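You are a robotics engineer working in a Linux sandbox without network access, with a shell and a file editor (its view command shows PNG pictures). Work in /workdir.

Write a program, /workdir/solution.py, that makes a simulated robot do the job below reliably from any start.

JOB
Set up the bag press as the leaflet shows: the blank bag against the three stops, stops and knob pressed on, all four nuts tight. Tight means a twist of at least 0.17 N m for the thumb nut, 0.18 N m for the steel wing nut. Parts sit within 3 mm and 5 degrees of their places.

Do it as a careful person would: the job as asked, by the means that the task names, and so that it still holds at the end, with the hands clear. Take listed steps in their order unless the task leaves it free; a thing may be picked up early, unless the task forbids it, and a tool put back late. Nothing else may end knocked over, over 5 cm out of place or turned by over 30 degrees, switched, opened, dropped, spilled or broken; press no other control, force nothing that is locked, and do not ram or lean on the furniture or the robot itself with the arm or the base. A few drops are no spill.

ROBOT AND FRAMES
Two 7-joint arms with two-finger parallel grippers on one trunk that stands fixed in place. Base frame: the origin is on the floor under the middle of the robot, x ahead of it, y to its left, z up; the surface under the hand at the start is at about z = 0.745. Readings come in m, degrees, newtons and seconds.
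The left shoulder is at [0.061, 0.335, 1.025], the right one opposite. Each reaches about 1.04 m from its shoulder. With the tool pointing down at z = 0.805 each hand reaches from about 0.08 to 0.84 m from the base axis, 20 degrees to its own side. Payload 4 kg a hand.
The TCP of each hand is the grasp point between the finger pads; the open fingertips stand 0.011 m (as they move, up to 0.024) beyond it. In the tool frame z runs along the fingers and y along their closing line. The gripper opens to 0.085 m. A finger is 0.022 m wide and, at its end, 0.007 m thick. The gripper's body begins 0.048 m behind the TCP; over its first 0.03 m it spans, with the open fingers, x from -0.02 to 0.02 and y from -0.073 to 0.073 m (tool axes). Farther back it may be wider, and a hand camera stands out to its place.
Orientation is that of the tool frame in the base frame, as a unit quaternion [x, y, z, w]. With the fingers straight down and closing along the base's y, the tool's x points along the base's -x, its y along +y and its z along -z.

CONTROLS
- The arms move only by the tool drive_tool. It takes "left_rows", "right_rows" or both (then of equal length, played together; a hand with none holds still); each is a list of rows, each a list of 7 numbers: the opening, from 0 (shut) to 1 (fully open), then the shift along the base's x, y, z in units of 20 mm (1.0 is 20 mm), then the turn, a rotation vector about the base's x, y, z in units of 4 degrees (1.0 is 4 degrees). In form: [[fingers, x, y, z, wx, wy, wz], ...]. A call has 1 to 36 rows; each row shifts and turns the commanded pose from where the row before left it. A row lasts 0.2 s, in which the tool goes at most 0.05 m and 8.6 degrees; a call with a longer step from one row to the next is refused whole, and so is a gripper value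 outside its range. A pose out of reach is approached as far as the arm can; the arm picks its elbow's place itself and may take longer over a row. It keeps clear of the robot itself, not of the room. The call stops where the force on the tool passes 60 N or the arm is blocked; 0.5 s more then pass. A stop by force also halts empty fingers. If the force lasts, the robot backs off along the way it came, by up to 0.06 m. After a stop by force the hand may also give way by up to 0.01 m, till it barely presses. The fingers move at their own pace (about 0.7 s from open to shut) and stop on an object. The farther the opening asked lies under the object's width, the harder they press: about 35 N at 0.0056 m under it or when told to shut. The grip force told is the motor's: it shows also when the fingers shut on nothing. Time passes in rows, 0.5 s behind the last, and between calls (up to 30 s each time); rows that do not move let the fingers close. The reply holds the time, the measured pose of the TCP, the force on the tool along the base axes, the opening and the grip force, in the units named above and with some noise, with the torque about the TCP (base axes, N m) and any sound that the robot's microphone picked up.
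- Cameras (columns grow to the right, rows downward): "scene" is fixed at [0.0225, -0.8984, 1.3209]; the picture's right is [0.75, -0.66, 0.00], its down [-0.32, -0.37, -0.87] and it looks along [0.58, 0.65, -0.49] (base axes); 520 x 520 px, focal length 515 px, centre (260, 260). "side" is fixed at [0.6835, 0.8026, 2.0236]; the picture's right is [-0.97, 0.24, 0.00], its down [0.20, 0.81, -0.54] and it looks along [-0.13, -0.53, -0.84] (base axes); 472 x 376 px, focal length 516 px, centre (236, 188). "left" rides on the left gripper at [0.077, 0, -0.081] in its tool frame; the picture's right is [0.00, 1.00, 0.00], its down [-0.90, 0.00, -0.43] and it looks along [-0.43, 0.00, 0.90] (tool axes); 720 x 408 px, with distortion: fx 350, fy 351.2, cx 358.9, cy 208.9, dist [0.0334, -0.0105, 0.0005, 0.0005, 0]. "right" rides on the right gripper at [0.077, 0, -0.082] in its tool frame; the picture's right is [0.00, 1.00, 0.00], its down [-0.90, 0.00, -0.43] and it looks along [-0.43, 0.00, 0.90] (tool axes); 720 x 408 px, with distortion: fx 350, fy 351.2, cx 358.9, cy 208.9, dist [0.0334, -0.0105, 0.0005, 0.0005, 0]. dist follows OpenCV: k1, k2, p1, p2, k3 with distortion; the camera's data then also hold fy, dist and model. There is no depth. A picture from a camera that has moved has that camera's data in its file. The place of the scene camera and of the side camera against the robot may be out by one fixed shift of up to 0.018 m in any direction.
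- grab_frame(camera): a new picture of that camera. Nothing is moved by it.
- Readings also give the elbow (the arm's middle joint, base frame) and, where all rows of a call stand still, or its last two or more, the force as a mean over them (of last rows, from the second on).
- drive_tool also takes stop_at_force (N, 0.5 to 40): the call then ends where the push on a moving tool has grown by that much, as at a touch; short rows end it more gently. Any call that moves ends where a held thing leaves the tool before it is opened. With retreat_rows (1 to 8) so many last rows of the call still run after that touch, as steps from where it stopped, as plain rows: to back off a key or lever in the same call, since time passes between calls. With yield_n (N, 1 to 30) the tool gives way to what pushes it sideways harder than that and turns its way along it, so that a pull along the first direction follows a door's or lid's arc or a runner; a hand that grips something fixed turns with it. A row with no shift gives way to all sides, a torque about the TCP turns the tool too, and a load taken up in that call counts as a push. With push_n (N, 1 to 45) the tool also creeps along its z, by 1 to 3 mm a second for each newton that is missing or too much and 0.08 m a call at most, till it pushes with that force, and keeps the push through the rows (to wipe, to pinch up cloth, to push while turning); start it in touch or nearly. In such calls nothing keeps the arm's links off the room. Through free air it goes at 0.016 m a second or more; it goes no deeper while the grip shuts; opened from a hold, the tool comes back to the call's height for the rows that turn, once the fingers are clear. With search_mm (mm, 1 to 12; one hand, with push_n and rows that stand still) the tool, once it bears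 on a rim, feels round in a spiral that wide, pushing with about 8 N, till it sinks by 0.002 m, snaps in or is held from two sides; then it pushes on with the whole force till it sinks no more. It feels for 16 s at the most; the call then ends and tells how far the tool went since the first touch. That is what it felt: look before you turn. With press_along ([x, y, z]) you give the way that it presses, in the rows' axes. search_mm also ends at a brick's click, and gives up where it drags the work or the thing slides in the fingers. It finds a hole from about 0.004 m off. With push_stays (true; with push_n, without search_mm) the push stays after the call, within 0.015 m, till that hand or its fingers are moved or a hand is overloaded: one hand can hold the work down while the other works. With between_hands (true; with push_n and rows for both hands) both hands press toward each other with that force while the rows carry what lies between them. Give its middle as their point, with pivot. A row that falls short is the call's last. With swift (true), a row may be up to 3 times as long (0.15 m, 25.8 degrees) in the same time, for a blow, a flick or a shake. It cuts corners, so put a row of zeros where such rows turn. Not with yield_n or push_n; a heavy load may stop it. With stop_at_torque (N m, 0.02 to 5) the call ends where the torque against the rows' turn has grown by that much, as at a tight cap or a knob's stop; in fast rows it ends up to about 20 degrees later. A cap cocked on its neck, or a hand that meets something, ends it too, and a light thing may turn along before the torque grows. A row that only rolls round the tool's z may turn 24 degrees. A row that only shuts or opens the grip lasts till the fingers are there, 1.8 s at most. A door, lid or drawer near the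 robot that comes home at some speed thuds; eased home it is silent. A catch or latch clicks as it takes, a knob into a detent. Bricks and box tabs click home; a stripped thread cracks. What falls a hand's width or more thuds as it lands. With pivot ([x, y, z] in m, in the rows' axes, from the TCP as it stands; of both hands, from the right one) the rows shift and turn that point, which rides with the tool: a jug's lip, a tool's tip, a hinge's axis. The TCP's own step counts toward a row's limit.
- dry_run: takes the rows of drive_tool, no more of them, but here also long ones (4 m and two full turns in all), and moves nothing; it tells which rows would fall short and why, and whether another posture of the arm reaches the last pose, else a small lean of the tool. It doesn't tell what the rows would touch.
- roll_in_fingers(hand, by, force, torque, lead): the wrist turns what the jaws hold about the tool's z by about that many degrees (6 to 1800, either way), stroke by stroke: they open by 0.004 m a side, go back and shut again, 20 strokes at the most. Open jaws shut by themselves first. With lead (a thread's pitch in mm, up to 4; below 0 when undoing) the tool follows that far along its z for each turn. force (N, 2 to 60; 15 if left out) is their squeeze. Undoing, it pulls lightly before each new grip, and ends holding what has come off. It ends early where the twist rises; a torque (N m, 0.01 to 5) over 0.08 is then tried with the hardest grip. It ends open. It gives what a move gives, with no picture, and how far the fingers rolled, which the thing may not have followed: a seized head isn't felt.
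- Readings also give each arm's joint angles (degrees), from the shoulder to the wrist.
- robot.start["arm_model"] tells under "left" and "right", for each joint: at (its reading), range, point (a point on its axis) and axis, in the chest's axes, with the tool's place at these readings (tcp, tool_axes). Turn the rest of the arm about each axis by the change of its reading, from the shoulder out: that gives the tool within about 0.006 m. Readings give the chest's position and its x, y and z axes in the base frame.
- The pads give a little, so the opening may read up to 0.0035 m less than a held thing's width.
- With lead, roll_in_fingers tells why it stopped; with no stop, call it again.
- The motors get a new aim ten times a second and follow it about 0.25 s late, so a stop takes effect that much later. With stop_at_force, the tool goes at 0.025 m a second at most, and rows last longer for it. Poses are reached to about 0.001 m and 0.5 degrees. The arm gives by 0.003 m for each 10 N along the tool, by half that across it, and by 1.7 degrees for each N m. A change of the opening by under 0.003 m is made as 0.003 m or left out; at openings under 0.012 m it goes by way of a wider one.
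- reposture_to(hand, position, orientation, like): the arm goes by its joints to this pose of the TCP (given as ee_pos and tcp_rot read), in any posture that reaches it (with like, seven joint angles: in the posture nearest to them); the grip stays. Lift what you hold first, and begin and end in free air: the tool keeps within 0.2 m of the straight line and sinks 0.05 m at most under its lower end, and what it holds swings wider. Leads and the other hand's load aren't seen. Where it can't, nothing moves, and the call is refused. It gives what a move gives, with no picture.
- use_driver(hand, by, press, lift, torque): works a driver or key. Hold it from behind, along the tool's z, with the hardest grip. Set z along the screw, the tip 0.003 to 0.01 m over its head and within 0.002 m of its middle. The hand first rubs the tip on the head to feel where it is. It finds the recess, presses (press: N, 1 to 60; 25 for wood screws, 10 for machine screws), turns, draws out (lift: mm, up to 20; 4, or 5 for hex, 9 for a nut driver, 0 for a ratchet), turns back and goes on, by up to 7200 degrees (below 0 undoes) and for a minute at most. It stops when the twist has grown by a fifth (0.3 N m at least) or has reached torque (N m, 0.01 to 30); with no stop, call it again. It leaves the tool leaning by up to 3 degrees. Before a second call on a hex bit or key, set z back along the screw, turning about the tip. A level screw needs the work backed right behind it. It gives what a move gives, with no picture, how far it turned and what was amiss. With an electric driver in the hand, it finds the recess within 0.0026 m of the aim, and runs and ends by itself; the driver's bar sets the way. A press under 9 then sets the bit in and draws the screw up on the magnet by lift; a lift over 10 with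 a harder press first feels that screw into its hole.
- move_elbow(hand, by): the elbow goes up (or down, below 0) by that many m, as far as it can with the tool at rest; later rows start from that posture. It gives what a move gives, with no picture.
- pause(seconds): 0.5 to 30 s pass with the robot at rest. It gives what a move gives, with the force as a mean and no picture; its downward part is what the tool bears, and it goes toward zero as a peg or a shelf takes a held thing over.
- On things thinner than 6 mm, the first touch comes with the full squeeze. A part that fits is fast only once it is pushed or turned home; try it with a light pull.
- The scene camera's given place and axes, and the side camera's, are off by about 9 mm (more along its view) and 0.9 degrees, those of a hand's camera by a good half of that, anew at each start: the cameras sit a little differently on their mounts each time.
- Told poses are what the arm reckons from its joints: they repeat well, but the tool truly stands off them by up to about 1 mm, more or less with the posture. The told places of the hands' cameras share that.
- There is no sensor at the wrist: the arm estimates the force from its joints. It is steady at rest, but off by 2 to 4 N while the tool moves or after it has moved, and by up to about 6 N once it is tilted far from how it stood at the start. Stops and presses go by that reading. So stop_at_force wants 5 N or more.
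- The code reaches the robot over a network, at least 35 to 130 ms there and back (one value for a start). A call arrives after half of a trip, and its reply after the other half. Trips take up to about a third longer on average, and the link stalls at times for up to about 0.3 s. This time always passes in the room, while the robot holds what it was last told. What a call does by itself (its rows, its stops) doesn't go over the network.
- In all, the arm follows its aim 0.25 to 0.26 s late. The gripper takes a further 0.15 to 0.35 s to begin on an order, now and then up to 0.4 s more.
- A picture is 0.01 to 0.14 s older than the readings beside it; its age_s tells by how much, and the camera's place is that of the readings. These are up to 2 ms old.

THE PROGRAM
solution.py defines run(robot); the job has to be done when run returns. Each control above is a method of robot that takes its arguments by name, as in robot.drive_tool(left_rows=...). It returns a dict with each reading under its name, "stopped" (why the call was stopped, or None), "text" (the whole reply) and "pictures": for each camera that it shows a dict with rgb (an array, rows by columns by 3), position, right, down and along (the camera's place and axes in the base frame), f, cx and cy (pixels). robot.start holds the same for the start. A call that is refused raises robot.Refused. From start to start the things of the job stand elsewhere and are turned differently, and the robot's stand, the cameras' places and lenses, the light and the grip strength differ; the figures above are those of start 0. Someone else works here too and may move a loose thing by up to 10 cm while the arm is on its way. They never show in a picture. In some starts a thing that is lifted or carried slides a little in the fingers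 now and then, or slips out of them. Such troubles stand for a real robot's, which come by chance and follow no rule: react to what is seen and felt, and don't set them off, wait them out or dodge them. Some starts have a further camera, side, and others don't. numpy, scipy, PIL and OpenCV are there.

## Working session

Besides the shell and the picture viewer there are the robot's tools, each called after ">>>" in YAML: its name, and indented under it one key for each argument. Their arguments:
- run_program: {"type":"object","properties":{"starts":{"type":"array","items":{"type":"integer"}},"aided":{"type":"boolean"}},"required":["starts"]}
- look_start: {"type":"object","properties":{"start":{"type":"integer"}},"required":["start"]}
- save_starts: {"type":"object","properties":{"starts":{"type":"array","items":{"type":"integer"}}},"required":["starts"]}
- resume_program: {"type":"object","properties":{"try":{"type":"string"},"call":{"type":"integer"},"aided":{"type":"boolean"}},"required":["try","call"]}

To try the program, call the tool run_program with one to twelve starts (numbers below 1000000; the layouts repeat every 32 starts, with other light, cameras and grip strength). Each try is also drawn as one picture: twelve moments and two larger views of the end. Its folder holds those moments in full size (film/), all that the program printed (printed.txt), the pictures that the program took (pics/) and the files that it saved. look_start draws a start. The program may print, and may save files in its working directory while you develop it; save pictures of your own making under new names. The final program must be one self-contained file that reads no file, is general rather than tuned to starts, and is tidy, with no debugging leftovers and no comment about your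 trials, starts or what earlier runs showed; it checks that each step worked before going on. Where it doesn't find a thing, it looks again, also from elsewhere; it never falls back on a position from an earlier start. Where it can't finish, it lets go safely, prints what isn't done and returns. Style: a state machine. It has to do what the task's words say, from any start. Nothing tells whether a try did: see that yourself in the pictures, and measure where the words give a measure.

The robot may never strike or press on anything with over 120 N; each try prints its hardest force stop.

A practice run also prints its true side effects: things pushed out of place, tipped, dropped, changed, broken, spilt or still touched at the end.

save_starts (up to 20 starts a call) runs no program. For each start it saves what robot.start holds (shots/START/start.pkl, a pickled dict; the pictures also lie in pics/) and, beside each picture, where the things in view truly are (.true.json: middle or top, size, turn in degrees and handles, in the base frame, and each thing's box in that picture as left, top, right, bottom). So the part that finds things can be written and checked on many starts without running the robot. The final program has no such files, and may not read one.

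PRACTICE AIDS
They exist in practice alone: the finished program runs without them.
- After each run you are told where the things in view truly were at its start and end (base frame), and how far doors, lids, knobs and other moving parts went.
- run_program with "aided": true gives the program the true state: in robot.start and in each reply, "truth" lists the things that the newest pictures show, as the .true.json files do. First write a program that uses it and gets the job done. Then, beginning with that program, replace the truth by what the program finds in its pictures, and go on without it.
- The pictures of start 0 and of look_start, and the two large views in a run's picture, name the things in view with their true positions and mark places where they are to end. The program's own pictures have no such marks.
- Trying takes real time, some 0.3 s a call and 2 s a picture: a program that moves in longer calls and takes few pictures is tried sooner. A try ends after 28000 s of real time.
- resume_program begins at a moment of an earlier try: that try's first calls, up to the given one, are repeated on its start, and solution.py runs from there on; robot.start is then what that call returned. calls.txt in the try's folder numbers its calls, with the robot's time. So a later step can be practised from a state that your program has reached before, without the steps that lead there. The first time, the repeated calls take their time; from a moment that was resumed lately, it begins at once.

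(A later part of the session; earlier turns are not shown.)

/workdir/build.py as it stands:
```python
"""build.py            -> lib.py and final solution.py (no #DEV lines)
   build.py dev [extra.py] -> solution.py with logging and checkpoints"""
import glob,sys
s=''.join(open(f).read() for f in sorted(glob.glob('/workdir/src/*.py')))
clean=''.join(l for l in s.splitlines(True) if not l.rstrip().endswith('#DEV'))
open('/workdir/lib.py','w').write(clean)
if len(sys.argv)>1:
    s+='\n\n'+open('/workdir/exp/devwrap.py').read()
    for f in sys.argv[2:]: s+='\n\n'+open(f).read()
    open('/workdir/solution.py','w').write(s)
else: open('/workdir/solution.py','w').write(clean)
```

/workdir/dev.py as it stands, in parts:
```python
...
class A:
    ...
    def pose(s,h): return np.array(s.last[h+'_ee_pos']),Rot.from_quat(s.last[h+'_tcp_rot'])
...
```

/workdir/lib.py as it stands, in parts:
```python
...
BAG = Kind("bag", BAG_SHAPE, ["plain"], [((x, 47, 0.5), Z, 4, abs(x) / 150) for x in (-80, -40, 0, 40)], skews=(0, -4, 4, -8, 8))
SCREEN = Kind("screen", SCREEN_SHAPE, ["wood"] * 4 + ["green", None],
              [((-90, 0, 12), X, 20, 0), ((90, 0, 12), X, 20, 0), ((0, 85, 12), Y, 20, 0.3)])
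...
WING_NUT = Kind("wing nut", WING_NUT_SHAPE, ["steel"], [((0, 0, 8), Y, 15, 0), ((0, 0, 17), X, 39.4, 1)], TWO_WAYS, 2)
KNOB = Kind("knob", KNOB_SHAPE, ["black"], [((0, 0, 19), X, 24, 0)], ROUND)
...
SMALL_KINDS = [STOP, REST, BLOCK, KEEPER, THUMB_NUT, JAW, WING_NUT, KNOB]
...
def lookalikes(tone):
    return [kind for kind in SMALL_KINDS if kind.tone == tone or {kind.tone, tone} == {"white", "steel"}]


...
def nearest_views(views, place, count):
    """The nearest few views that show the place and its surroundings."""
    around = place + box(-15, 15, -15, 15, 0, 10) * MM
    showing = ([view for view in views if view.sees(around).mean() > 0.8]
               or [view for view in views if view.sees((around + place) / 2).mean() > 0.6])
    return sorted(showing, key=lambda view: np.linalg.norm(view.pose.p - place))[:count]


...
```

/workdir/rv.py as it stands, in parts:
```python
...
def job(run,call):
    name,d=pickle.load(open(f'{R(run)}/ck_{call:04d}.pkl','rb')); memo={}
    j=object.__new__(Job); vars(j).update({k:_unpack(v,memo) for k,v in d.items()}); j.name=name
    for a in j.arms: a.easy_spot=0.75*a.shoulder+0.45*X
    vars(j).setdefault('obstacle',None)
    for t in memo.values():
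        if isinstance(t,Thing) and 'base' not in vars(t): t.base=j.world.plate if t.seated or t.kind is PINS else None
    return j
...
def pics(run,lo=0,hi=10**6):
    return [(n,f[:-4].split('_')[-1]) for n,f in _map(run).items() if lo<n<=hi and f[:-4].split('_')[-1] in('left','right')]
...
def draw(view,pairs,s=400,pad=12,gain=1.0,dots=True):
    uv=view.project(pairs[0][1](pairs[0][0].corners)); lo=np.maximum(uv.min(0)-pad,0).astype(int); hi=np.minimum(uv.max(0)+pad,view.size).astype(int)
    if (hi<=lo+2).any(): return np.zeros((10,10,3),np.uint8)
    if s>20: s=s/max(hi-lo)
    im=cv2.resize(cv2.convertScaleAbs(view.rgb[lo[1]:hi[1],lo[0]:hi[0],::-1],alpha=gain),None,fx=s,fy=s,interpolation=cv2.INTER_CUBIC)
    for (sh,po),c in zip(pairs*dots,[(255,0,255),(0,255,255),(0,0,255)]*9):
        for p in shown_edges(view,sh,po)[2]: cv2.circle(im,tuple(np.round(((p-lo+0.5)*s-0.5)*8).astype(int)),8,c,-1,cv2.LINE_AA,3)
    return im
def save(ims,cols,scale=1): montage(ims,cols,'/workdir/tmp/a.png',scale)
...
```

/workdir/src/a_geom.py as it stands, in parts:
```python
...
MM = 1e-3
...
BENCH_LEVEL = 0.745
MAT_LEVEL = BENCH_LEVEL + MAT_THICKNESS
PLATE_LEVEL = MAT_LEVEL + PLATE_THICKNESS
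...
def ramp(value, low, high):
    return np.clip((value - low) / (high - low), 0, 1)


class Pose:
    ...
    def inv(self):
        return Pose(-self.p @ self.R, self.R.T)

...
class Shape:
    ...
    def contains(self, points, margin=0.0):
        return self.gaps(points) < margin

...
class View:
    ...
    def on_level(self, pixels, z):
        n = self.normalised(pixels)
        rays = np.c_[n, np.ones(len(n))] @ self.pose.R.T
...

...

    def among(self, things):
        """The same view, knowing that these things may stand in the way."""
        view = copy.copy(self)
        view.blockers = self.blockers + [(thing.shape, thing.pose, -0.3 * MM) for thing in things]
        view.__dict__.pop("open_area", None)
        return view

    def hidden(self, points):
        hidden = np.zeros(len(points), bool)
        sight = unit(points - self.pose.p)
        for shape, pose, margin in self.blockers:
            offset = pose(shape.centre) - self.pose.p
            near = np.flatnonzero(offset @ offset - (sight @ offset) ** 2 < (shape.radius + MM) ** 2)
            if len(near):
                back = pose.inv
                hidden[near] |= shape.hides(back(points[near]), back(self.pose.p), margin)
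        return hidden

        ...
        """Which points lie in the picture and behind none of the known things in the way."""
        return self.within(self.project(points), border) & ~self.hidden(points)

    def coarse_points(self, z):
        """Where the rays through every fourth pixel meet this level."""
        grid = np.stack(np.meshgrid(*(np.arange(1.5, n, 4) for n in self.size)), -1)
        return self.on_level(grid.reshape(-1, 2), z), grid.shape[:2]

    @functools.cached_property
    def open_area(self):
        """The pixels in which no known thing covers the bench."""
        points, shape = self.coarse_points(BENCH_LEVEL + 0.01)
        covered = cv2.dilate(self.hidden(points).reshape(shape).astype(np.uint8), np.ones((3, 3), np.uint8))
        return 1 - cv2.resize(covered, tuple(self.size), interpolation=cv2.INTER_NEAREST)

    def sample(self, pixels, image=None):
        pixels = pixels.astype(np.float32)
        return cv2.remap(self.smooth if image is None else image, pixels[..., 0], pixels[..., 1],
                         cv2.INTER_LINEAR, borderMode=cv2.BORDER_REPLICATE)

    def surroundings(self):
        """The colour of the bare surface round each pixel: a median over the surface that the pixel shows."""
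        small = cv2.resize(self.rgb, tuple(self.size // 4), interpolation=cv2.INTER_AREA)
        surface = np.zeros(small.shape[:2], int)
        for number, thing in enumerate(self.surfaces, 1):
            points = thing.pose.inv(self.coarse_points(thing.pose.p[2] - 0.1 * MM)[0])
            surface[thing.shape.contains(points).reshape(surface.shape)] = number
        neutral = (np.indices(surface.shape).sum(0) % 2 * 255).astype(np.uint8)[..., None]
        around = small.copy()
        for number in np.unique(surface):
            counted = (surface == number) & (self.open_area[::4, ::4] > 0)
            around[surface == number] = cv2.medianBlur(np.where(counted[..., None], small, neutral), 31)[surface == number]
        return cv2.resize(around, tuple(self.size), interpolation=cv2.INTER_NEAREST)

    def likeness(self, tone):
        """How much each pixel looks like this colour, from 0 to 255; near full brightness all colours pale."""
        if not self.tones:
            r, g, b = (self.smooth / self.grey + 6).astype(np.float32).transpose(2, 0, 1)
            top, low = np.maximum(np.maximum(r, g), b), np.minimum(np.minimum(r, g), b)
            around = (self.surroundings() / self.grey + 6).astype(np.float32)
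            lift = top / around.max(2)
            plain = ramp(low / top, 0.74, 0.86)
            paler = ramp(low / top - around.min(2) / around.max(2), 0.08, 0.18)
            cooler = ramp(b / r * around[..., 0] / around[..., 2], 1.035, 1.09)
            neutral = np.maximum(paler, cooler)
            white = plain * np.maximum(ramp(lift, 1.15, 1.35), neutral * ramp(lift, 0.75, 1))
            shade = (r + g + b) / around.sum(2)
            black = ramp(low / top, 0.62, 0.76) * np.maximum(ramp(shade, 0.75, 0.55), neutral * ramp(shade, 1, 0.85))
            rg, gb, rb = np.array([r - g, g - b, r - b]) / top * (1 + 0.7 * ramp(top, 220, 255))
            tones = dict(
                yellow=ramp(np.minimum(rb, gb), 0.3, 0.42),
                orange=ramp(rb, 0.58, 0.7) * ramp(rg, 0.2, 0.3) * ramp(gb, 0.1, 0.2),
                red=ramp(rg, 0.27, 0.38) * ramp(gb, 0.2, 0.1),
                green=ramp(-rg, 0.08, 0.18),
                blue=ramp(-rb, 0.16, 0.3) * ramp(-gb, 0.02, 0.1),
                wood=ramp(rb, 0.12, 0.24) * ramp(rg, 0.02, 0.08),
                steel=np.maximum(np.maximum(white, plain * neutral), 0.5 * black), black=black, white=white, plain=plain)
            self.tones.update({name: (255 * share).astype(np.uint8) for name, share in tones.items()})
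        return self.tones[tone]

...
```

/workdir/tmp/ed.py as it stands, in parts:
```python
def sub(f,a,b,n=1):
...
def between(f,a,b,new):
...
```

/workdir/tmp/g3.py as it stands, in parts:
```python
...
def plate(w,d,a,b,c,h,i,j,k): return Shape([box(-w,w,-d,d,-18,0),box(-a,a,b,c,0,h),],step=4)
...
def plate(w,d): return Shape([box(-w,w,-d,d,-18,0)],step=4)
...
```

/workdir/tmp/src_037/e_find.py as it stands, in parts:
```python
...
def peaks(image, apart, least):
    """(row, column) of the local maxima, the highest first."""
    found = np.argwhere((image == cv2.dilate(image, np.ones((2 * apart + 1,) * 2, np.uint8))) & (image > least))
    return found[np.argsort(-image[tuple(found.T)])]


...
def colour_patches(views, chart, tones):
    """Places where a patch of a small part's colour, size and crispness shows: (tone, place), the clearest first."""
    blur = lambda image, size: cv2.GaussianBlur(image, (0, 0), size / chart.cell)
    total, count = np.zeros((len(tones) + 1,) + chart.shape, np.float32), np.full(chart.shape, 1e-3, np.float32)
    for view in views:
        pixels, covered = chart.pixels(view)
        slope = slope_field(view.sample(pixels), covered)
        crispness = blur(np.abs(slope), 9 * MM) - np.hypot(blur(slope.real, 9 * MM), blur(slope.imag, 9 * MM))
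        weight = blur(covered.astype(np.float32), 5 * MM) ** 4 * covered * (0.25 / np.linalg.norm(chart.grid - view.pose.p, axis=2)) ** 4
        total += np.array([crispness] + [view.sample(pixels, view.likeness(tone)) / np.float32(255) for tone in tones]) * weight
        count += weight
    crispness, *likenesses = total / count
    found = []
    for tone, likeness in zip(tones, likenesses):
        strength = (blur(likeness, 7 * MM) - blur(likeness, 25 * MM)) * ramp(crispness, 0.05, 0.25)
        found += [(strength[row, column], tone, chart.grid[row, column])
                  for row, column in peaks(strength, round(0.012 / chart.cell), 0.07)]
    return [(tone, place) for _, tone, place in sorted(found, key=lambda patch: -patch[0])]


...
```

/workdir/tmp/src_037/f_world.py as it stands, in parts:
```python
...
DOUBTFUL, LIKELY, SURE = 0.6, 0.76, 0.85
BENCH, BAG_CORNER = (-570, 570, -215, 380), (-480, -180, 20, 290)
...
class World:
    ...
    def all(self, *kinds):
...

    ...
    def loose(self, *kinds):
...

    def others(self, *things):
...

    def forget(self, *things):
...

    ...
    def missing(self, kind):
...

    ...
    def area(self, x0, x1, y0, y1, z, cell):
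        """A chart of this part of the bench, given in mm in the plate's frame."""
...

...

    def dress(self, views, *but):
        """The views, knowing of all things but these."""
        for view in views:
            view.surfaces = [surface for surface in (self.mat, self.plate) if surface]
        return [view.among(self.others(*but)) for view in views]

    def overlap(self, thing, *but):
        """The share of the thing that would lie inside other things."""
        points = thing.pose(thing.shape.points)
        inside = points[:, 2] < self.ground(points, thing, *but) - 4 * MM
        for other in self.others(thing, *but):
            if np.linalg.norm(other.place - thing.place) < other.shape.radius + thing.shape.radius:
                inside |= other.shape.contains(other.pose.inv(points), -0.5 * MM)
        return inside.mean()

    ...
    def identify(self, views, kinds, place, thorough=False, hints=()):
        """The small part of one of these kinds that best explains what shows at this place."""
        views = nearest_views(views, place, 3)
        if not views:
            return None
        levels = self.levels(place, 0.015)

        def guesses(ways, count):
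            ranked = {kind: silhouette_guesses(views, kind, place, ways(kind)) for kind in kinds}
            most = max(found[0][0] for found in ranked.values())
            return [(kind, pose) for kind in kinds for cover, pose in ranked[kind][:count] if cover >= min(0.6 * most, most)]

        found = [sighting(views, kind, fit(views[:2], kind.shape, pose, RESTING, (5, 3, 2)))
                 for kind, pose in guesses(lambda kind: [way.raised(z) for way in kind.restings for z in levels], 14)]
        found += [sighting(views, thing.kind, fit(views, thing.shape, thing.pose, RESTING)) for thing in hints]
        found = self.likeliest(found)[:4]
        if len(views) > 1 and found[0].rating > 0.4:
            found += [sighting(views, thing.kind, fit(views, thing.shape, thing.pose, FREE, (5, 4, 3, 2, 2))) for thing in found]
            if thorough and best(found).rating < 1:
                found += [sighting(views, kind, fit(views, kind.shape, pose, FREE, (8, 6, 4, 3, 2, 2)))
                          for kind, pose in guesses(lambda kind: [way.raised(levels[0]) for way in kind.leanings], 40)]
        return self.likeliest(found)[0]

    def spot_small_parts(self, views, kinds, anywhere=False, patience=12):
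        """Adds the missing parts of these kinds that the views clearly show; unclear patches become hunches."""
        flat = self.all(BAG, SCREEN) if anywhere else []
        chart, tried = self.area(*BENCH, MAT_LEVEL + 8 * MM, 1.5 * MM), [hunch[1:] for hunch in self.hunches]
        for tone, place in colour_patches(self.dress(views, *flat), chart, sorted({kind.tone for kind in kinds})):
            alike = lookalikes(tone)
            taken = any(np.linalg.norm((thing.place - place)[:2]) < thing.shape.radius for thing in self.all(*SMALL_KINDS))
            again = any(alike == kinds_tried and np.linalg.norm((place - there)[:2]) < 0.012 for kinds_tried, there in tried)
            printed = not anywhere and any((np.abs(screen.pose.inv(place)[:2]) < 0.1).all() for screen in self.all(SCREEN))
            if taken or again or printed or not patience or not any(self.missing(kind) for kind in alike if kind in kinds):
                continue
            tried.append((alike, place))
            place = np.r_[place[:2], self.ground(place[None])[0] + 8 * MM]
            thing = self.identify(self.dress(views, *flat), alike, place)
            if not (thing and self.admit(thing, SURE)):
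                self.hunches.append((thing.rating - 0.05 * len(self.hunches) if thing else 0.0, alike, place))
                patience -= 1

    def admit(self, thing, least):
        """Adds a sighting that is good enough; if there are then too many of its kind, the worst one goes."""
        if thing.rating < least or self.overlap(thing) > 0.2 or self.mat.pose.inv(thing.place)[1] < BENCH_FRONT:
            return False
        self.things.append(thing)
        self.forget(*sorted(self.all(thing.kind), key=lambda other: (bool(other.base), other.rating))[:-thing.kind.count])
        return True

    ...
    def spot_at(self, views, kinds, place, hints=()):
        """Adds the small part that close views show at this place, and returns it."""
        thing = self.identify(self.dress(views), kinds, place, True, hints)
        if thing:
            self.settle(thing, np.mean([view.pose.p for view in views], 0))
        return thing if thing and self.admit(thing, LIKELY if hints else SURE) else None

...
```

```bash
cd /workdir; rm -rf tmp/src_038; cp -r src tmp/src_038; cat tmp/ed.py; grep -n "coarse_points\|\.surfaces\|open_area\|\.among(" src/*.py exp/devwrap.py | cut -c1-170; cat exp/devwrap.py
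```

```text
def sub(f,a,b,n=1):
    f='/workdir/src/'+f; s=open(f).read(); assert s.count(a)==n,(f,a,s.count(a)); open(f,'w').write(s.replace(a,b))
def between(f,a,b,new):
    f='/workdir/src/'+f; s=open(f).read(); assert s.count(a)==1,(f,a,s.count(a)); i=s.index(a); j=s.index(b,i+1) if b else len(s); open(f,'w').write(s[:i]+new+s[j:])
src/a_geom.py:229:        self.blockers, self.surfaces, self.tones = [], [], {}
src/a_geom.py:262:        view.__dict__.pop("open_area", None)
src/a_geom.py:280:    def coarse_points(self, z):
src/a_geom.py:286:    def open_area(self):
src/a_geom.py:288:        points, shape = self.coarse_points(BENCH_LEVEL + 0.01)
src/a_geom.py:301:        for number, thing in enumerate(self.surfaces, 1):
src/a_geom.py:302:            points = thing.pose.inv(self.coarse_points(thing.pose.p[2] - 0.1 * MM)[0])
src/a_geom.py:307:            counted = (surface == number) & (self.open_area[::4, ::4] > 0)
src/d_calib.py:26:        return pixels, (view.sample(pixels, view.open_area) > 0) & view.within(pixels)
src/e_find.py:182:    likeness = (view.likeness(kind.tone) / np.float32(255) - 0.4) * view.open_area
src/f_world.py:88:            view.surfaces = [surface for surface in (self.mat, self.plate) if surface]
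src/f_world.py:89:        return [view.among(self.others(*but)) for view in views]
src/f_world.py:253:            found = self.sight_large([view.among([self.plate]) for view in views], kind, restings, chart, yaws)
src/h_job.py:208:                view.grey = colour_cast(view.smooth[view.open_area > 0][::50])
import pickle,os,sys,json,time,io,traceback
_log=open('log.txt','w'); _S={'n':0,'t':0.0,'pic':0,'t0':time.time()}
def _f(x):
    if isinstance(x,np.ndarray): return '['+' '.join(_f(float(v)) for v in x.ravel())+']'
    if isinstance(x,(float,np.floating)): return f'{x:.1f}' if abs(x)>=2 else f'{x:.3f}'.rstrip('0').rstrip('.') or '0'
    if isinstance(x,(tuple,list)): return '('+' '.join(_f(v) for v in x)+')'
    return str(x).replace('\n',' / ').replace('; the commanded pose is now the measured one','').replace('it sank and bears again, or is held from two sides','sank')
def log(*a): _log.write('   '+' '.join(_f(x) for x in a)+'\n'); _log.flush()
def log_miss(arm):
    if distance(arm.aim,arm.pose)>3.5*MM:
        t=arm.reply['text']; log('MISS',(arm.pose.p-arm.aim.p)/MM,rotation_vector(arm.pose.R@arm.aim.R.T),arm.force,t[t.index('chest axes'):].partition('\n')[2][:300])
def log_world(w):
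    for t in w.things: log('  ',t.kind.name,w.plate.pose.inv(t.place)/MM,t.pose.yaw,t.pose.tilt,t.rating)
    log('plate',w.plate.pose.p,w.plate.pose.yaw,'hunches',[(r,k[0].tone,w.plate.pose.inv(p)[:2]/MM) for r,k,p in w.hunches])
def log_transfer(t):
    a,b=t.start@t.take,t.goal@t.hold
    log('transfer',t.arm.side,'final' if t.final else 'ROUGH' if t.rough else 'STAGE',t.cost,'w',t.width/MM,'pick',a.p,*yaw_and_lean(a.R),'put',b.p,*yaw_and_lean(b.R))
def show(tag,view,*pairs):
    uv=view.project(pairs[0][1](pairs[0][0].corners)); lo=np.maximum(uv.min(0)-40,0).astype(int); hi=np.minimum(uv.max(0)+40,view.size).astype(int)
    if (hi<=lo+2).any(): lo,hi=np.zeros(2,int),view.size
    s=400/max(hi-lo); im=cv2.resize(np.ascontiguousarray(view.rgb[lo[1]:hi[1],lo[0]:hi[0],::-1]),None,fx=s,fy=s,interpolation=cv2.INTER_CUBIC)
    for sh,po in pairs:
        for p in shown_edges(view,sh,po)[2]: cv2.circle(im,tuple(np.round(((p-lo+0.5)*s-0.5)*8).astype(int)),8,(255,0,255),-1,cv2.LINE_AA,3)
    _S['pic']+=1; cv2.imwrite(f"v{_S['pic']:03d}_{tag}.jpg",im); log('pic',_S['pic'])if 0 else None
def snap(tag,arm):
    for cam in ('scene',arm.side):
        _S['pic']+=1; cv2.imwrite(f"v{_S['pic']:03d}_{tag}_{cam}.jpg",arm.robot.grab_frame(camera=cam)['pictures'][cam]['rgb'][:,:,::-1])
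class _Counting:
    def __init__(s,r): s._r=r; s.start=r.start; s.Refused=r.Refused
    def __getattr__(s,name):
        def call(**kw):
            try: reply=getattr(s._r,name)(**kw)
            except s.Refused as e: log('REFUSED',name,str(e)[:300]); raise
            _S['n']+=1; _S['t']=reply.get('t',_S['t']); text=reply.get('text') or ''
            if name in('move_elbow','reposture_to'): log(name,kw.get('by'))
            if not reply.get('stopped') and ('measured one' in text or 'push_n' in kw): log('TEXT',[l for l in text.split('\n') if not l.startswith(('left','right','chest','t:'))])
            if 'heard' in text: log('HEARD',text[text.index('heard'):].split('\n')[0])
            if reply.get('stopped') and not ({'stop_at_force','push_n','stop_at_torque'}&set(kw) and 'limit' not in reply['stopped'] and 'left' not in reply['stopped'][30:]): log('STOPPED',reply['stopped'][:250])
            return reply
        return call
_KINDS={k.name:k for k in list(globals().values()) if isinstance(k,Kind)}
_CLS={c.__name__:c for c in (Pose,Thing,World,Arm,Step,Transfer)}
def _pack(o,memo):
    if isinstance(o,Kind): return ('@kind',o.name)
    if isinstance(o,(Shape,_Counting)): return None
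    if type(o).__name__ in _CLS:
        if id(o) not in memo: memo[id(o)]={'@cls':type(o).__name__}; memo[id(o)].update({k:_pack(v,memo) for k,v in vars(o).items() if k not in('reply','pins')})
        return memo[id(o)]
    if isinstance(o,(list,tuple)): return type(o)(_pack(v,memo) for v in o)
    return o
def _unpack(o,memo):
    if isinstance(o,tuple) and o and isinstance(o[0],str) and o[0]=='@kind': return _KINDS[o[1]]
    if isinstance(o,dict) and '@cls' in o:
        if id(o) not in memo:
            x=memo[id(o)]=object.__new__(_CLS[o['@cls']]); vars(x).update({k:_unpack(v,memo) for k,v in o.items() if k!='@cls'})
            if isinstance(x,Thing): x.shape=x.kind.shape
        return memo[id(o)]
    if isinstance(o,(list,tuple)): return type(o)(_unpack(v,memo) for v in o)
    return o
def _wrap(name,f):
    def state(self):
        if name in('choose','fasten','carry','seat','check','align_bag'):
            memo={}; pickle.dump((name,{k:_pack(v,memo) for k,v in vars(self).items()}),open(f"ck_{_S['n']:04d}.pkl",'wb'))
        _log.write(f"{name} {self.steps[0].kind.name if self.steps else ''} #{_S['n']} t{_S['t']:.0f} v{_S['pic']+1} {self.arm.side if self.arm else ''}\n"); _log.flush()
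        if name=='choose' and len(self.steps)<=CONF.get('until',-1): return None
        if time.time()-_S['t0']>CONF.get('real',3600): log('OUT OF TIME'); return None
        try: return f(self)
        except Trouble as e:
            log('TROUBLE',e); _S['troubles']=_S.get('troubles',0)+1
            if _S['troubles']>=CONF.get('troubles',99): return None
            raise
    return state
for _n in 'find_plate survey choose follow_hunch search search_nearby inspect plan sight_bar grasp carry set_down seat lay_bag fasten press screw_thumb_nut screw_wing_nut align_bag nudge_bag check track_plate recover give_up finish'.split():
    setattr(Job,_n,_wrap(_n,getattr(Job,_n)))
CONF=json.load(open('/workdir/tmp/conf.json')); HOOK=None
def run(robot):
    r=_Counting(robot); t0=time.time()
    if robot.start['t']>1 and CONF.get('resume'):
        found=[]
        for ck in CONF['resume']:
            name,d=pickle.load(open(ck,'rb'))
            found.append((sum(np.linalg.norm(a['pose']['p']-np.array(robot.start[a['side']+'_ee_pos'])) for a in d['arms']) if 'left_ee_pos' in robot.start else 0,ck,name,d))
        _,ck,name,d=min(found,key=lambda f:f[0]); memo={}
        job=object.__new__(Job); vars(job).update({k:_unpack(v,memo) for k,v in d.items()}); job.robot=r; _S['n']=int(ck[-8:-4]); log('resumed',ck)
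        for a in job.arms: a.robot=r; a.reply=robot.start
        if 'left_ee_pos' not in robot.start:
            rep=r.pause(seconds=.5)
            for a in job.arms: a.read(rep)
        fresh=leaflet_steps(); fresh=fresh[len(fresh)-len(job.steps):]
        job.steps=fresh if not CONF.get('keep_steps') else job.steps
        first=getattr(job,CONF.get('state') or name)
    else: job=Job(r); first=job.find_plate
    if CONF.get('only'): job.steps=[s for s in job.steps if s.kind.name in CONF['only']]
    try:
        if HOOK: first=HOOK(job) or first
        if first!='end': job.run(first)
    except Exception: log(traceback.format_exc()); raise
    finally: print('left',len(job.steps),'t',round(_S['t']),'real',round(time.time()-t0),'calls',_S['n'])
```

```bash
cd /workdir/tmp; cat > e1.py <<'E'
from ed import *
sub('a_geom.py','''        self.blockers, self.surfaces, self.tones = [], [], {}
''','''        self.blockers, self.surfaces, self.tones = [], (), {}
''')
between('a_geom.py','    def among(self, things):','    def hidden(self','''    def among(self, things, surfaces=()):
        """The same view, knowing that these things may stand in the way, and of these surfaces: (thing, height on it)."""
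        view = copy.copy(self)
        view.blockers, view.surfaces = self.blockers + [(thing.shape, thing.pose, -0.3 * MM) for thing in things], surfaces
        view.__dict__.pop("ground", None)
        view.__dict__.pop("open_area", None)
        return view

''')
between('a_geom.py','    def coarse_points(self, z):','    def sample(self','''    @functools.cached_property
    def ground(self):
        """For every fourth pixel: where its ray meets the bench or a surface, and the number of that surface."""
        grid = np.stack(np.meshgrid(*(np.arange(1.5, n, 4) for n in self.size)), -1)
        points = self.on_level(grid.reshape(-1, 2), BENCH_LEVEL + 7 * MM)
        rays, numbers = points - self.pose.p, np.zeros(len(points), int)
        for number, (thing, height) in enumerate(self.surfaces, 1):
            hits = self.pose.p + rays * (thing.pose.p[2] + height - self.pose.p[2]) / (BENCH_LEVEL + 7 * MM - self.pose.p[2])
            met = thing.shape.contains(thing.pose.inv(hits) * (1, 1, 0) + (height - 0.1 * MM) * Z)
            points[met], numbers[met] = hits[met], number
        return points, numbers.reshape(grid.shape[:2])

    @functools.cached_property
    def open_area(self):
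        """The pixels in which no known thing covers the ground."""
        points, surface = self.ground
        covered = cv2.dilate(self.hidden(points + 3 * MM * Z).reshape(surface.shape).astype(np.uint8), np.ones((3, 3), np.uint8))
        return 1 - cv2.resize(covered, tuple(self.size), interpolation=cv2.INTER_NEAREST)

''')
between('a_geom.py','        small = cv2.resize(self.rgb, tuple(self.size // 4)','        neutral = (np.indices','''        small, surface = cv2.resize(self.rgb, tuple(self.size // 4), interpolation=cv2.INTER_AREA), self.ground[1]
''')
sub('a_geom.py','''        if not self.tones:
''','''        if len(self.surfaces) not in self.tones:
''')
sub('a_geom.py','''            self.tones.update({name: (255 * share).astype(np.uint8) for name, share in tones.items()})
        return self.tones[tone]''','''            self.tones[len(self.surfaces)] = {name: (255 * share).astype(np.uint8) for name, share in tones.items()}
        return self.tones[len(self.surfaces)][tone]''')
between('f_world.py','    def dress(self','    def overlap(self','''    def dress(self, views, *but, flat=False):
        """The views, knowing of all things but these; with `flat`, the lying bag and screen count as ground."""
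        surfaces = [(thing, 0) for thing in (self.mat, self.plate) if thing]
        surfaces += [(thing, height * MM) for kind, height in ((BAG, 1), (SCREEN, 0.5), (SCREEN, 20))
                     for thing in self.all(kind) if flat and thing.pose.tilt < 5]
        return [view.among(self.others(*but), surfaces) for view in views]

''')
between('f_world.py','    def spot_small_parts(self','    def admit(self','''    def patches(self, views, tones, levels):
        """Patches of these colours on things of about these heights: (tone, place), the clearest first."""
        found = [patch for level in levels for patch in colour_patches(views, self.area(*BENCH, level + 8 * MM, 1.5 * MM), tones)
                 if level == levels[np.abs(np.subtract(levels, self.ground(patch[2][None]))).argmin()]]
        return [(tone, np.r_[place[:2], self.ground(place[None])[0] + 8 * MM]) for _, tone, place in sorted(found, key=lambda patch: -patch[0])]

    def spot_small_parts(self, views, kinds, anywhere=False):
        """Adds the missing parts of these kinds that the views clearly show; unclear patches become hunches."""
        levels, patience = ((MAT_LEVEL, PLATE_LEVEL, PLATE_LEVEL + 0.022), 30) if anywhere else ((MAT_LEVEL,), 12)
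        tried = [hunch[1:] for hunch in self.hunches]
        for tone, place in self.patches(self.dress(views, flat=anywhere), sorted({kind.tone for kind in kinds}), levels):
            alike = lookalikes(tone)
            taken = any(np.linalg.norm((thing.place - place)[:2]) < thing.shape.radius for thing in self.all(*SMALL_KINDS))
            again = any(alike == kinds_tried and np.linalg.norm((place - there)[:2]) < 0.012 for kinds_tried, there in tried)
            printed = not anywhere and any((np.abs(screen.pose.inv(place)[:2]) < 0.1).all() for screen in self.all(SCREEN))
            if taken or again or printed or not patience or not any(self.missing(kind) for kind in alike if kind in kinds):
                continue
            tried.append((alike, place))
            thing = self.identify(self.dress(views, flat=anywhere), alike, place)
            if not (thing and self.admit(thing, SURE)):
                self.hunches.append((thing.rating - 0.05 * len(self.hunches) if thing else 0.0, alike, place))
                patience -= 1

''')
sub('f_world.py','self.identify(self.dress(views), kinds, place, True, hints)','self.identify(self.dress(views, flat=True), kinds, place, True, hints)')
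sub('e_find.py','''crispness shows: (tone, place), the clearest first."""''','''crispness shows: (strength, tone, place)."""''')
sub('e_find.py','''    return [(tone, place) for _, tone, place in sorted(found, key=lambda patch: -patch[0])]
''','''    return found
''')
E
python3 e1.py; cd ..; python3 build.py; cat > tmp/t1.py <<'E'
from rv import *
import time
ims=[]
for run,n,kind in (('038_start282',957,WING_NUT),('038_start282',1481,KNOB),('038_start280',1021,WING_NUT)):
    j=job(run,n); w=j.world; t=[t for t in w.loose(kind)][0]
    print(w.plate.pose.inv(t.place)/MM)
    P=pics(run,n,n+6)[:2]; print(P)
    V=[view(j,run,*p,0.085) for p in P[:2]]
    w.forget(t)
    D=w.dress(V,flat=True)
    t0=time.time(); s=w.identify(D,lookalikes(kind.tone),t.place,True,[t]); print(s and (s.kind.name,w.plate.pose.inv(s.place)/MM,s.pose.tilt,s.rating,w.overlap(s)),time.time()-t0)
    ims+=[D[0].rgb[:,:,::-1].copy(),cv2.cvtColor(np.where(D[0].open_area,D[0].likeness(kind.tone),60).astype(np.uint8),8)]
    ims+=[draw(D[0],[(s.shape,s.pose)])]
    w.hunches=[]; t0=time.time(); w.spot_small_parts(V,[kind],True); print('search',[(w.plate.pose.inv(s.place)/MM,s.rating) for s in w.loose(kind)],[(round(h[0],2),w.plate.pose.inv(h[2])[:2]/MM) for h in w.hunches],time.time()-t0)
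save(ims,3,0.9)
E
./py tmp/t1.py
```

```text
[-54.62  52.54  14.53]
[(959, 'left'), (961, 'left')]
('wing nut', array([-39.23,  38.01,  11.22]), 121.26582032763646, np.float64(0.7260782959988974), np.float64(0.09947643979057591)) 4.063199281692505
search [(array([-36.  ,  47.02,  15.97]), np.float64(1.097035633080987))] [(np.float64(0.33), array([55.59, 57.78])), (np.float64(0.61), array([-53.92,   8.32])), (np.float64(0.6), array([13.58,  6.8 ])), (np.float64(0.37), array([-122.96, -101.16])), (np.float64(0.45), array([46.58,  6.79])), (0.0, array([  49.54, -110.21])), (np.float64(0.03), array([39.09, 57.79]))] 10.833126306533813
[  23.01 -126.73   13.03]
[(1483, 'right'), (1485, 'right')]
('keeper', array([  38.45, -121.82,   10.59]), 89.77908134457626, np.float64(0.2931777346176637), np.float64(0.0)) 0.7946960926055908
search [] [(np.float64(0.33), array([  37.5 , -210.71])), (np.float64(0.31), array([  76.5 , -210.72])), (np.float64(0.18), array([  57.03, -126.72])), (np.float64(0.3), array([  40.53, -125.21])), (np.float64(0.2), array([  27.04, -107.21])), (np.float64(0.14), array([ -55.47, -125.18])), (0.0, array([-104.93,  -11.16])), (np.float64(-0.14), array([ -70.48, -155.17])), (np.float64(-0.01), array([ -58.48, -146.18])), (np.float64(-0.08), array([-86.93, -17.17])), (0.0, array([-109.46,  -95.16]))] 6.196075916290283
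[23.27 28.11 14.53]
[(1023, 'right'), (1025, 'right')]
('wing nut', array([17.99, 12.89, 16.02]), 167.50708212759017, np.float64(0.718016883561372), np.float64(0.0)) 7.2952659130096436
search [(array([82.83,  8.15, 35.19]), np.float64(1.143577426637972))] [] 2.809643268585205
```

View /workdir/tmp/a.png

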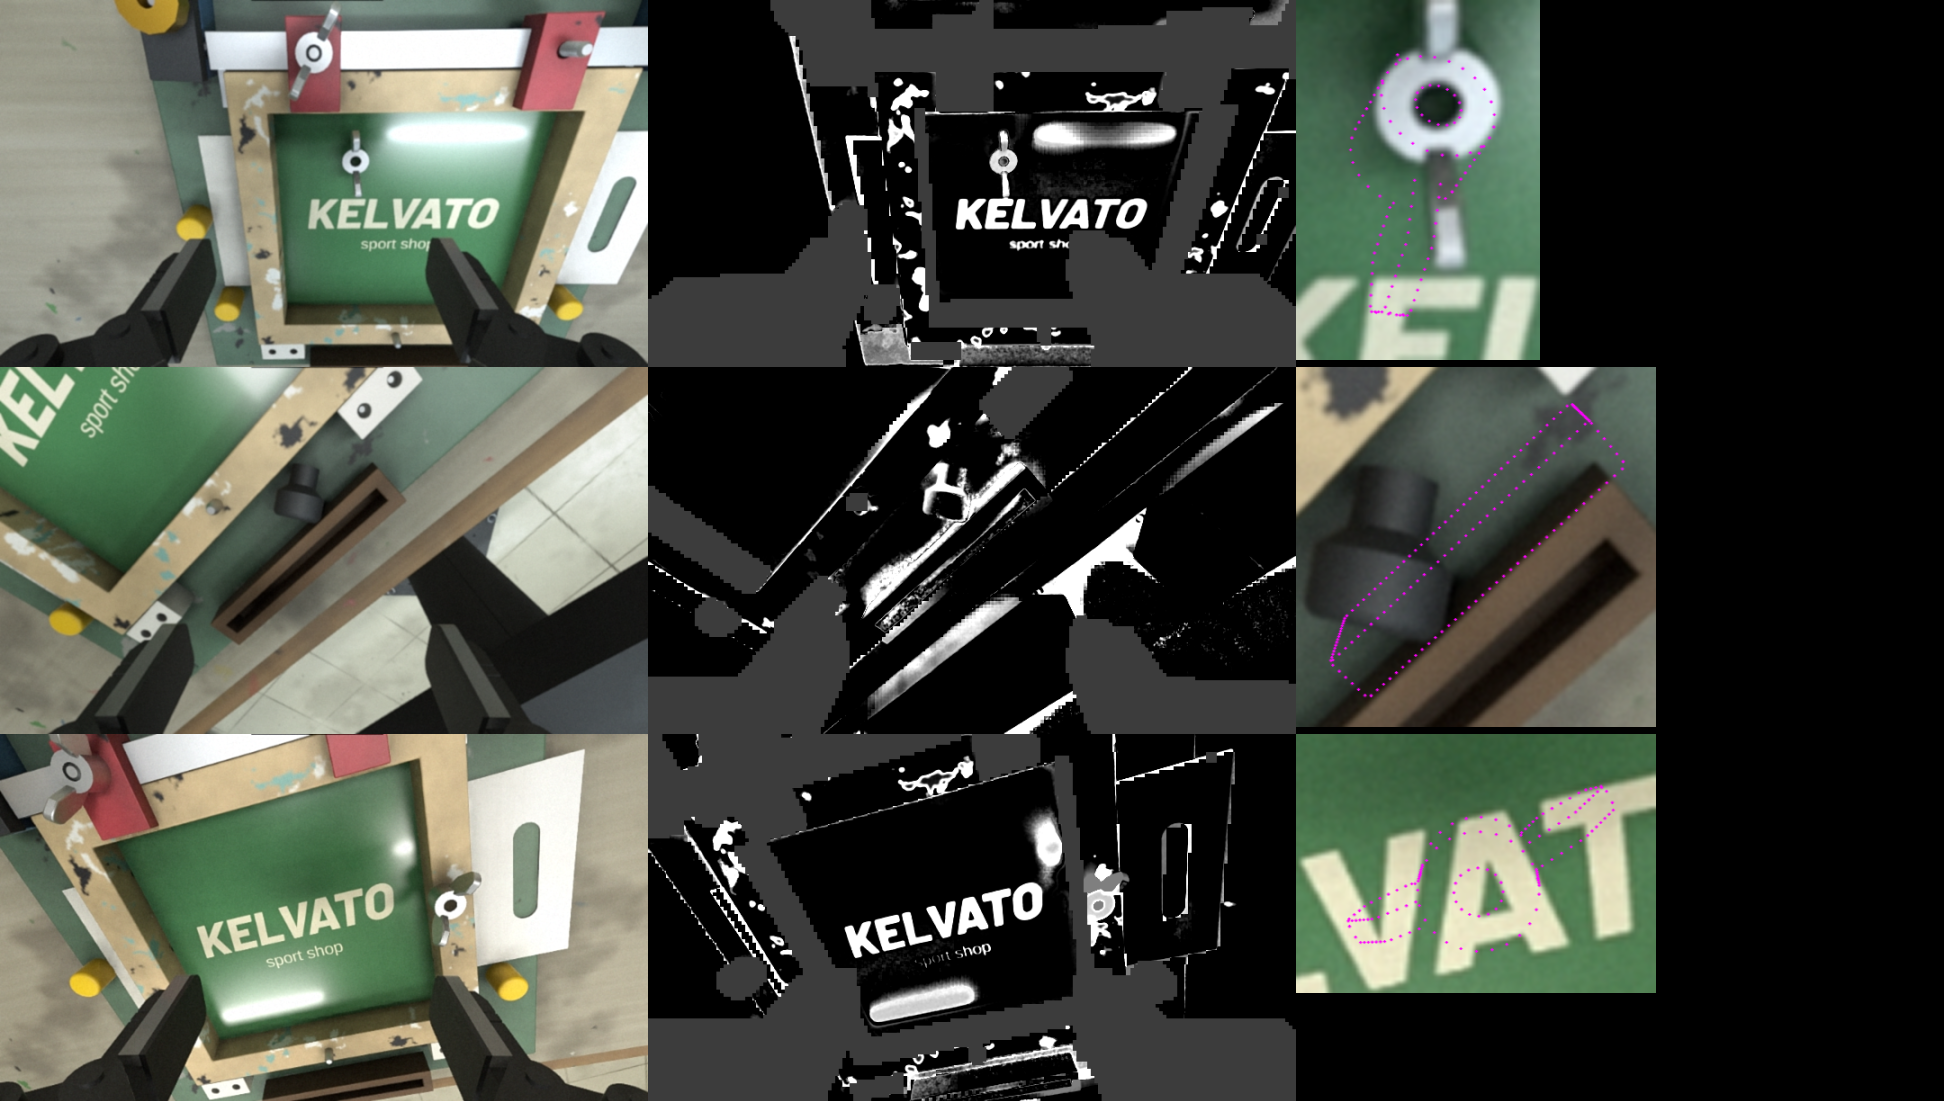

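```bash
cd /workdir/tmp; cat > e1.py <<'E'
from ed import *
sub('a_geom.py','''            shade = (r + g + b) / around.sum(2)
            black = ramp(low / top, 0.62, 0.76) * np.maximum(ramp(shade, 0.75, 0.55), neutral * ramp(shade, 1, 0.85))
''','''            shade, on_green = (r + g + b) / around.sum(2), ramp(around[..., 1] / around[..., 0], 1.1, 1.2)
            black = ramp(low / top, 0.62, 0.76) * np.maximum(ramp(shade, 0.75, 0.55), neutral * ramp(shade - 0.4 * on_green, 1, 0.85))
''')
E
python3 e1.py; cd ..; python3 build.py; cat > tmp/t1.py <<'E'
from rv import *
import time
ims=[]
run='038_start282'
for n,m in ((1481,1481),(1481,1497),(1481,1489)):
    kind=KNOB
    j=job(run,n); w=j.world; t=[t for t in w.loose(kind)][0]
    P=pics(run,m,m+8)[:2 if m!=1489 else 4]; print(P)
    V=[view(j,run,*p,0.085) for p in P]
    w.forget(t)
    D=w.dress(V,flat=True)
    t0=time.time(); s=w.identify(D,lookalikes(kind.tone),w.plate.pose((.04,-.112,.01)),True); print(s and (s.kind.name,w.plate.pose.inv(s.place)/MM,s.pose.tilt,s.rating,w.overlap(s)),time.time()-t0)
    ims+=[D[0].rgb[:,:,::-1].copy(),cv2.cvtColor(np.where(D[0].open_area,D[0].likeness(kind.tone),60).astype(np.uint8),8)]
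    ims+=[draw(D[0],[(s.shape,s.pose)],gain=2)]
    w.hunches=[]; t0=time.time(); w.spot_small_parts(V,[kind],True); print('search',[(w.plate.pose.inv(s.place)/MM,s.rating) for s in w.loose(kind)],[(round(h[0],2),w.plate.pose.inv(h[2])[:2]/MM) for h in w.hunches],time.time()-t0)
save(ims,3,0.9)
E
./py tmp/t1.py
```

```text
[(1483, 'right'), (1485, 'right')]
('keeper', array([  35.57, -121.8 ,   11.14]), 89.85358935559108, np.float64(0.3872428720189125), np.float64(0.0)) 0.775825023651123
search [] [(np.float64(0.33), array([  37.5 , -210.71])), (np.float64(0.31), array([  76.5 , -210.72])), (np.float64(0.18), array([  57.03, -126.72])), (np.float64(0.27), array([  40.53, -125.21])), (np.float64(0.24), array([  27.04, -107.21])), (np.float64(0.15), array([ -53.97, -123.68])), (0.0, array([-104.93,  -11.16])), (np.float64(-0.14), array([ -70.48, -155.17])), (np.float64(-0.02), array([ -58.48, -146.18])), (np.float64(-0.04), array([-86.93, -17.17])), (0.0, array([-112.46,  -96.66]))] 6.130460500717163
[(1499, 'right'), (1502, 'left')]
('keeper', array([  39.27, -120.5 ,   20.  ]), 73.24188846429813, np.float64(0.6090198567244789), np.float64(0.0)) 2.8866662979125977
search [] [(np.float64(0.48), array([  57.03, -126.72])), (np.float64(0.34), array([  22.54, -108.71])), (np.float64(0.24), array([ -55.5 , -203.18])), (np.float64(0.56), array([  45.  , -207.71])), (np.float64(0.36), array([ -59.97, -128.18])), (np.float64(0.08), array([-38.91,  54.82])), (np.float64(0.08), array([ -58.48, -153.68])), (0.0, array([-112.43,  -11.16])), (0.0, array([76.57, -3.72])), (np.float64(-0.1), array([  87.  , -201.73])), (np.float64(0.08), array([-85.43, -20.17])), (np.float64(-0.37), array([  9.07, -21.7 ]))] 5.6238789558410645
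[(1491, 'right'), (1493, 'right'), (1495, 'right'), (1497, 'right')]
('keeper', array([  17.98, -114.49,   22.54]), 137.98062779471934, np.float64(0.47286234855527276), np.float64(0.0)) 3.4746205806732178
search [] [(np.float64(0.66), array([  31.53, -114.71])), (np.float64(0.37), array([  81.  , -215.23])), (np.float64(0.32), array([  49.5 , -215.21])), (0.0, array([ 72.06, -53.22])), (np.float64(0.24), array([-38.91,  53.32])), (np.float64(0.36), array([  63.03, -126.72])), (np.float64(-0.15), array([-94.43, -18.66])), (np.float64(-0.09), array([ -53.97, -137.18])), (0.0, array([ 52.55, -69.72])), (0.0, array([-103.41,   54.84])), (np.float64(-0.3), array([-111.  , -215.16])), (0.0, array([-64.45, -66.68]))] 6.001334190368652
```

View /workdir/tmp/a.png

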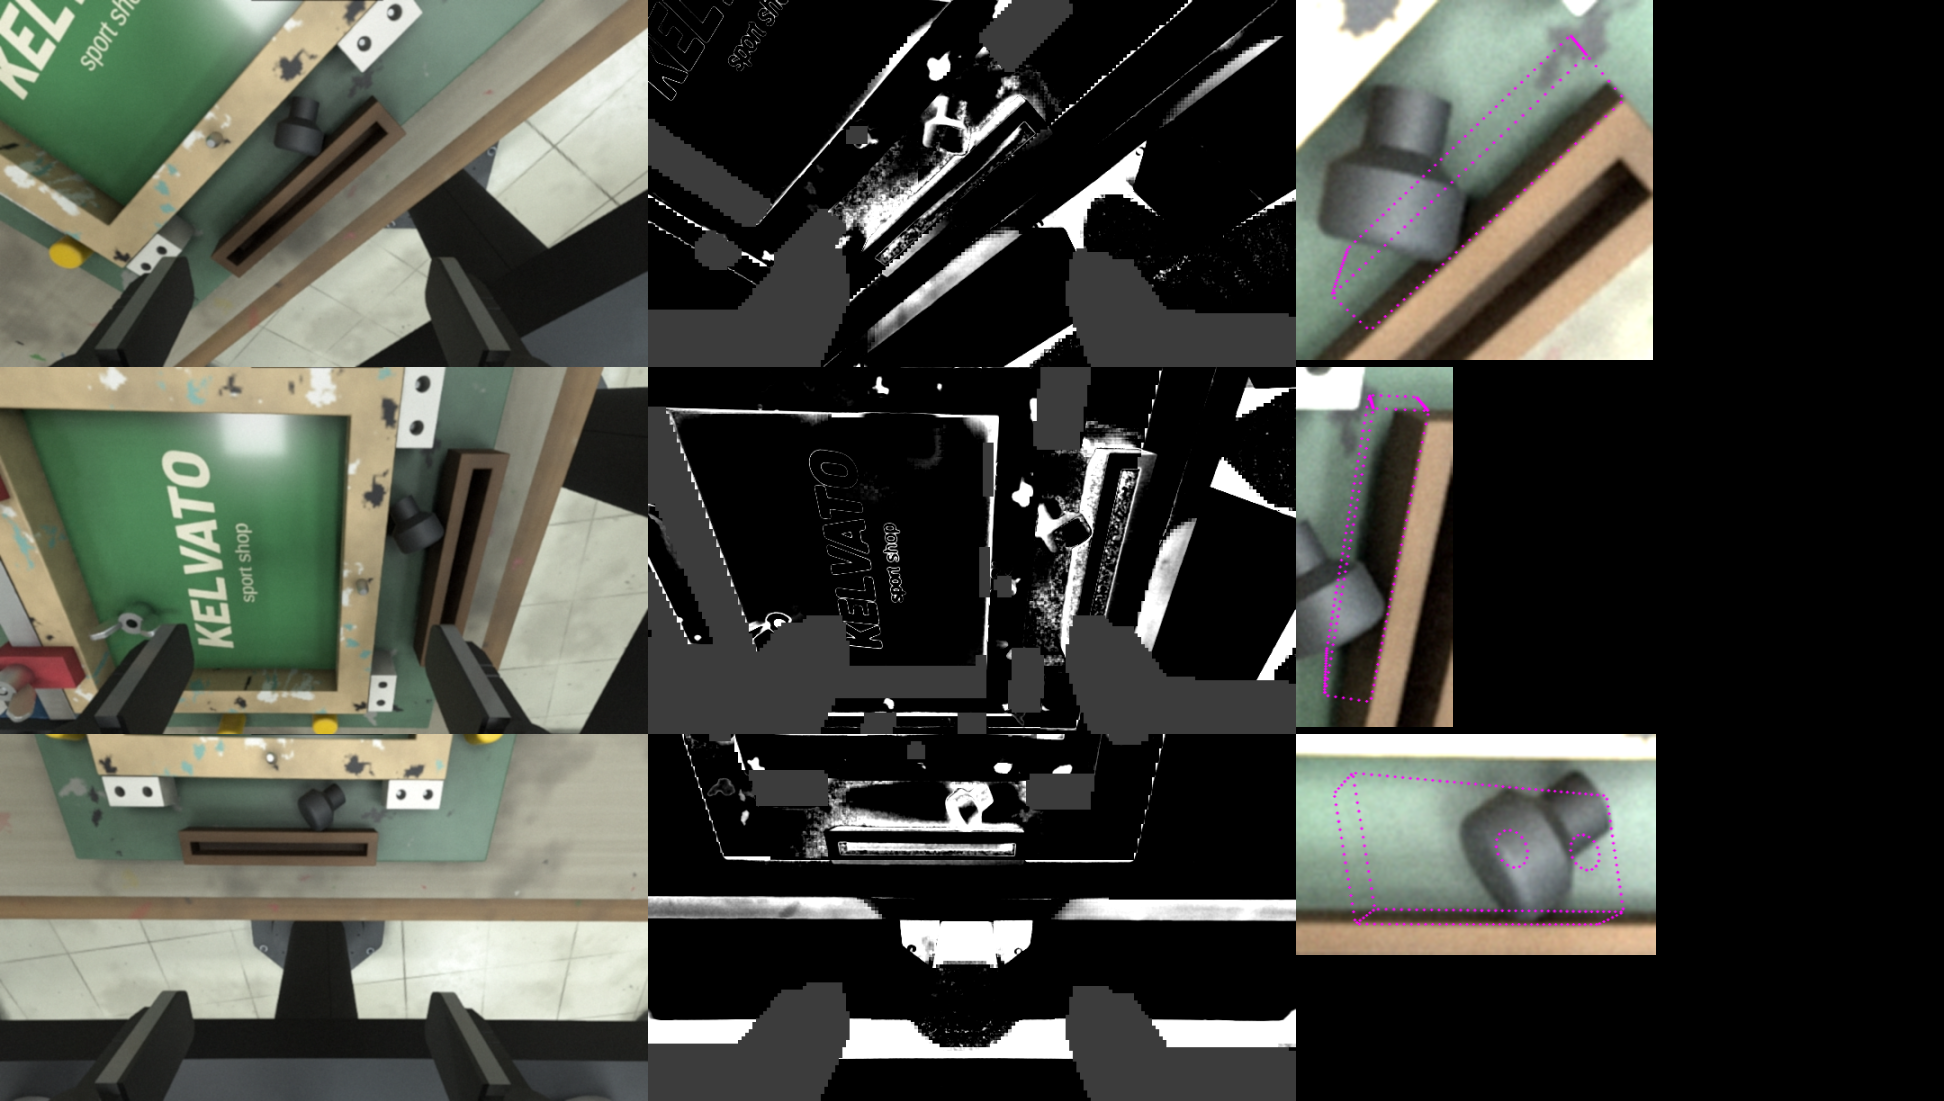

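```bash
cd /workdir/tmp; cat > e1.py <<'E'
from ed import *
sub('f_world.py','return [view.among(self.others(*but), surfaces) for view in views]','return [view.among(self.others(*but) + [self.plate] * flat, surfaces) for view in views]')
sub('f_world.py','''        views = nearest_views(views, place, 3)
        if not views:
''','''        views = nearest_views(views, place, 3)
        kinds = [kind for kind in kinds if self.missing(kind) or self.loose(kind)]
        if not views:
''')
E
python3 e1.py; cd ..; python3 build.py; ./py tmp/t1.py
```

```text
[(1483, 'right'), (1485, 'right')]
('knob', array([  26.74, -116.35,   10.26]), 91.96969125932733, np.float64(0.5101652028884498), np.float64(0.0)) 1.0622663497924805
search [] [(np.float64(0.44), array([  25.54, -107.21])), (np.float64(0.31), array([  37.5 , -210.71])), (np.float64(0.24), array([  76.5 , -210.72])), (0.0, array([-104.93,  -11.16])), (np.float64(0.21), array([-86.93, -17.17])), (0.0, array([-112.46,  -96.66]))] 2.00899076461792
[(1499, 'right'), (1502, 'left')]
('knob', array([  27.43, -115.96,   11.37]), 68.48189501905367, np.float64(0.534882327748753), np.float64(0.0)) 1.38655424118042
search [] [(np.float64(0.55), array([  21.04, -108.71])), (np.float64(0.29), array([ -55.5 , -203.18])), (np.float64(0.28), array([  45.  , -207.71])), (np.float64(0.18), array([-38.91,  54.82])), (0.0, array([-112.43,  -11.16])), (np.float64(0.12), array([  87.  , -201.73])), (0.0, array([76.57, -3.72])), (np.float64(0.23), array([-85.43, -20.17])), (np.float64(-0.15), array([  9.07, -21.7 ]))] 2.9356372356414795
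[(1491, 'right'), (1493, 'right'), (1495, 'right'), (1497, 'right')]
('knob', array([ 35.74, -99.84,  10.65]), 70.55305041073424, np.float64(0.3765536958078362), np.float64(0.19293478260869565)) 0.7055137157440186
search [] [(np.float64(0.41), array([  81.  , -215.23])), (np.float64(0.48), array([  49.5 , -215.21])), (np.float64(0.23), array([  28.54, -108.71])), (0.0, array([ 72.06, -53.22])), (np.float64(0.24), array([-38.91,  53.32])), (np.float64(0.01), array([ 57.05, -74.22])), (np.float64(-0.15), array([-94.43, -18.66])), (0.0, array([-103.41,   54.84])), (0.0, array([-64.45, -66.68])), (np.float64(-0.22), array([-111.  , -215.16]))] 3.721940279006958
```

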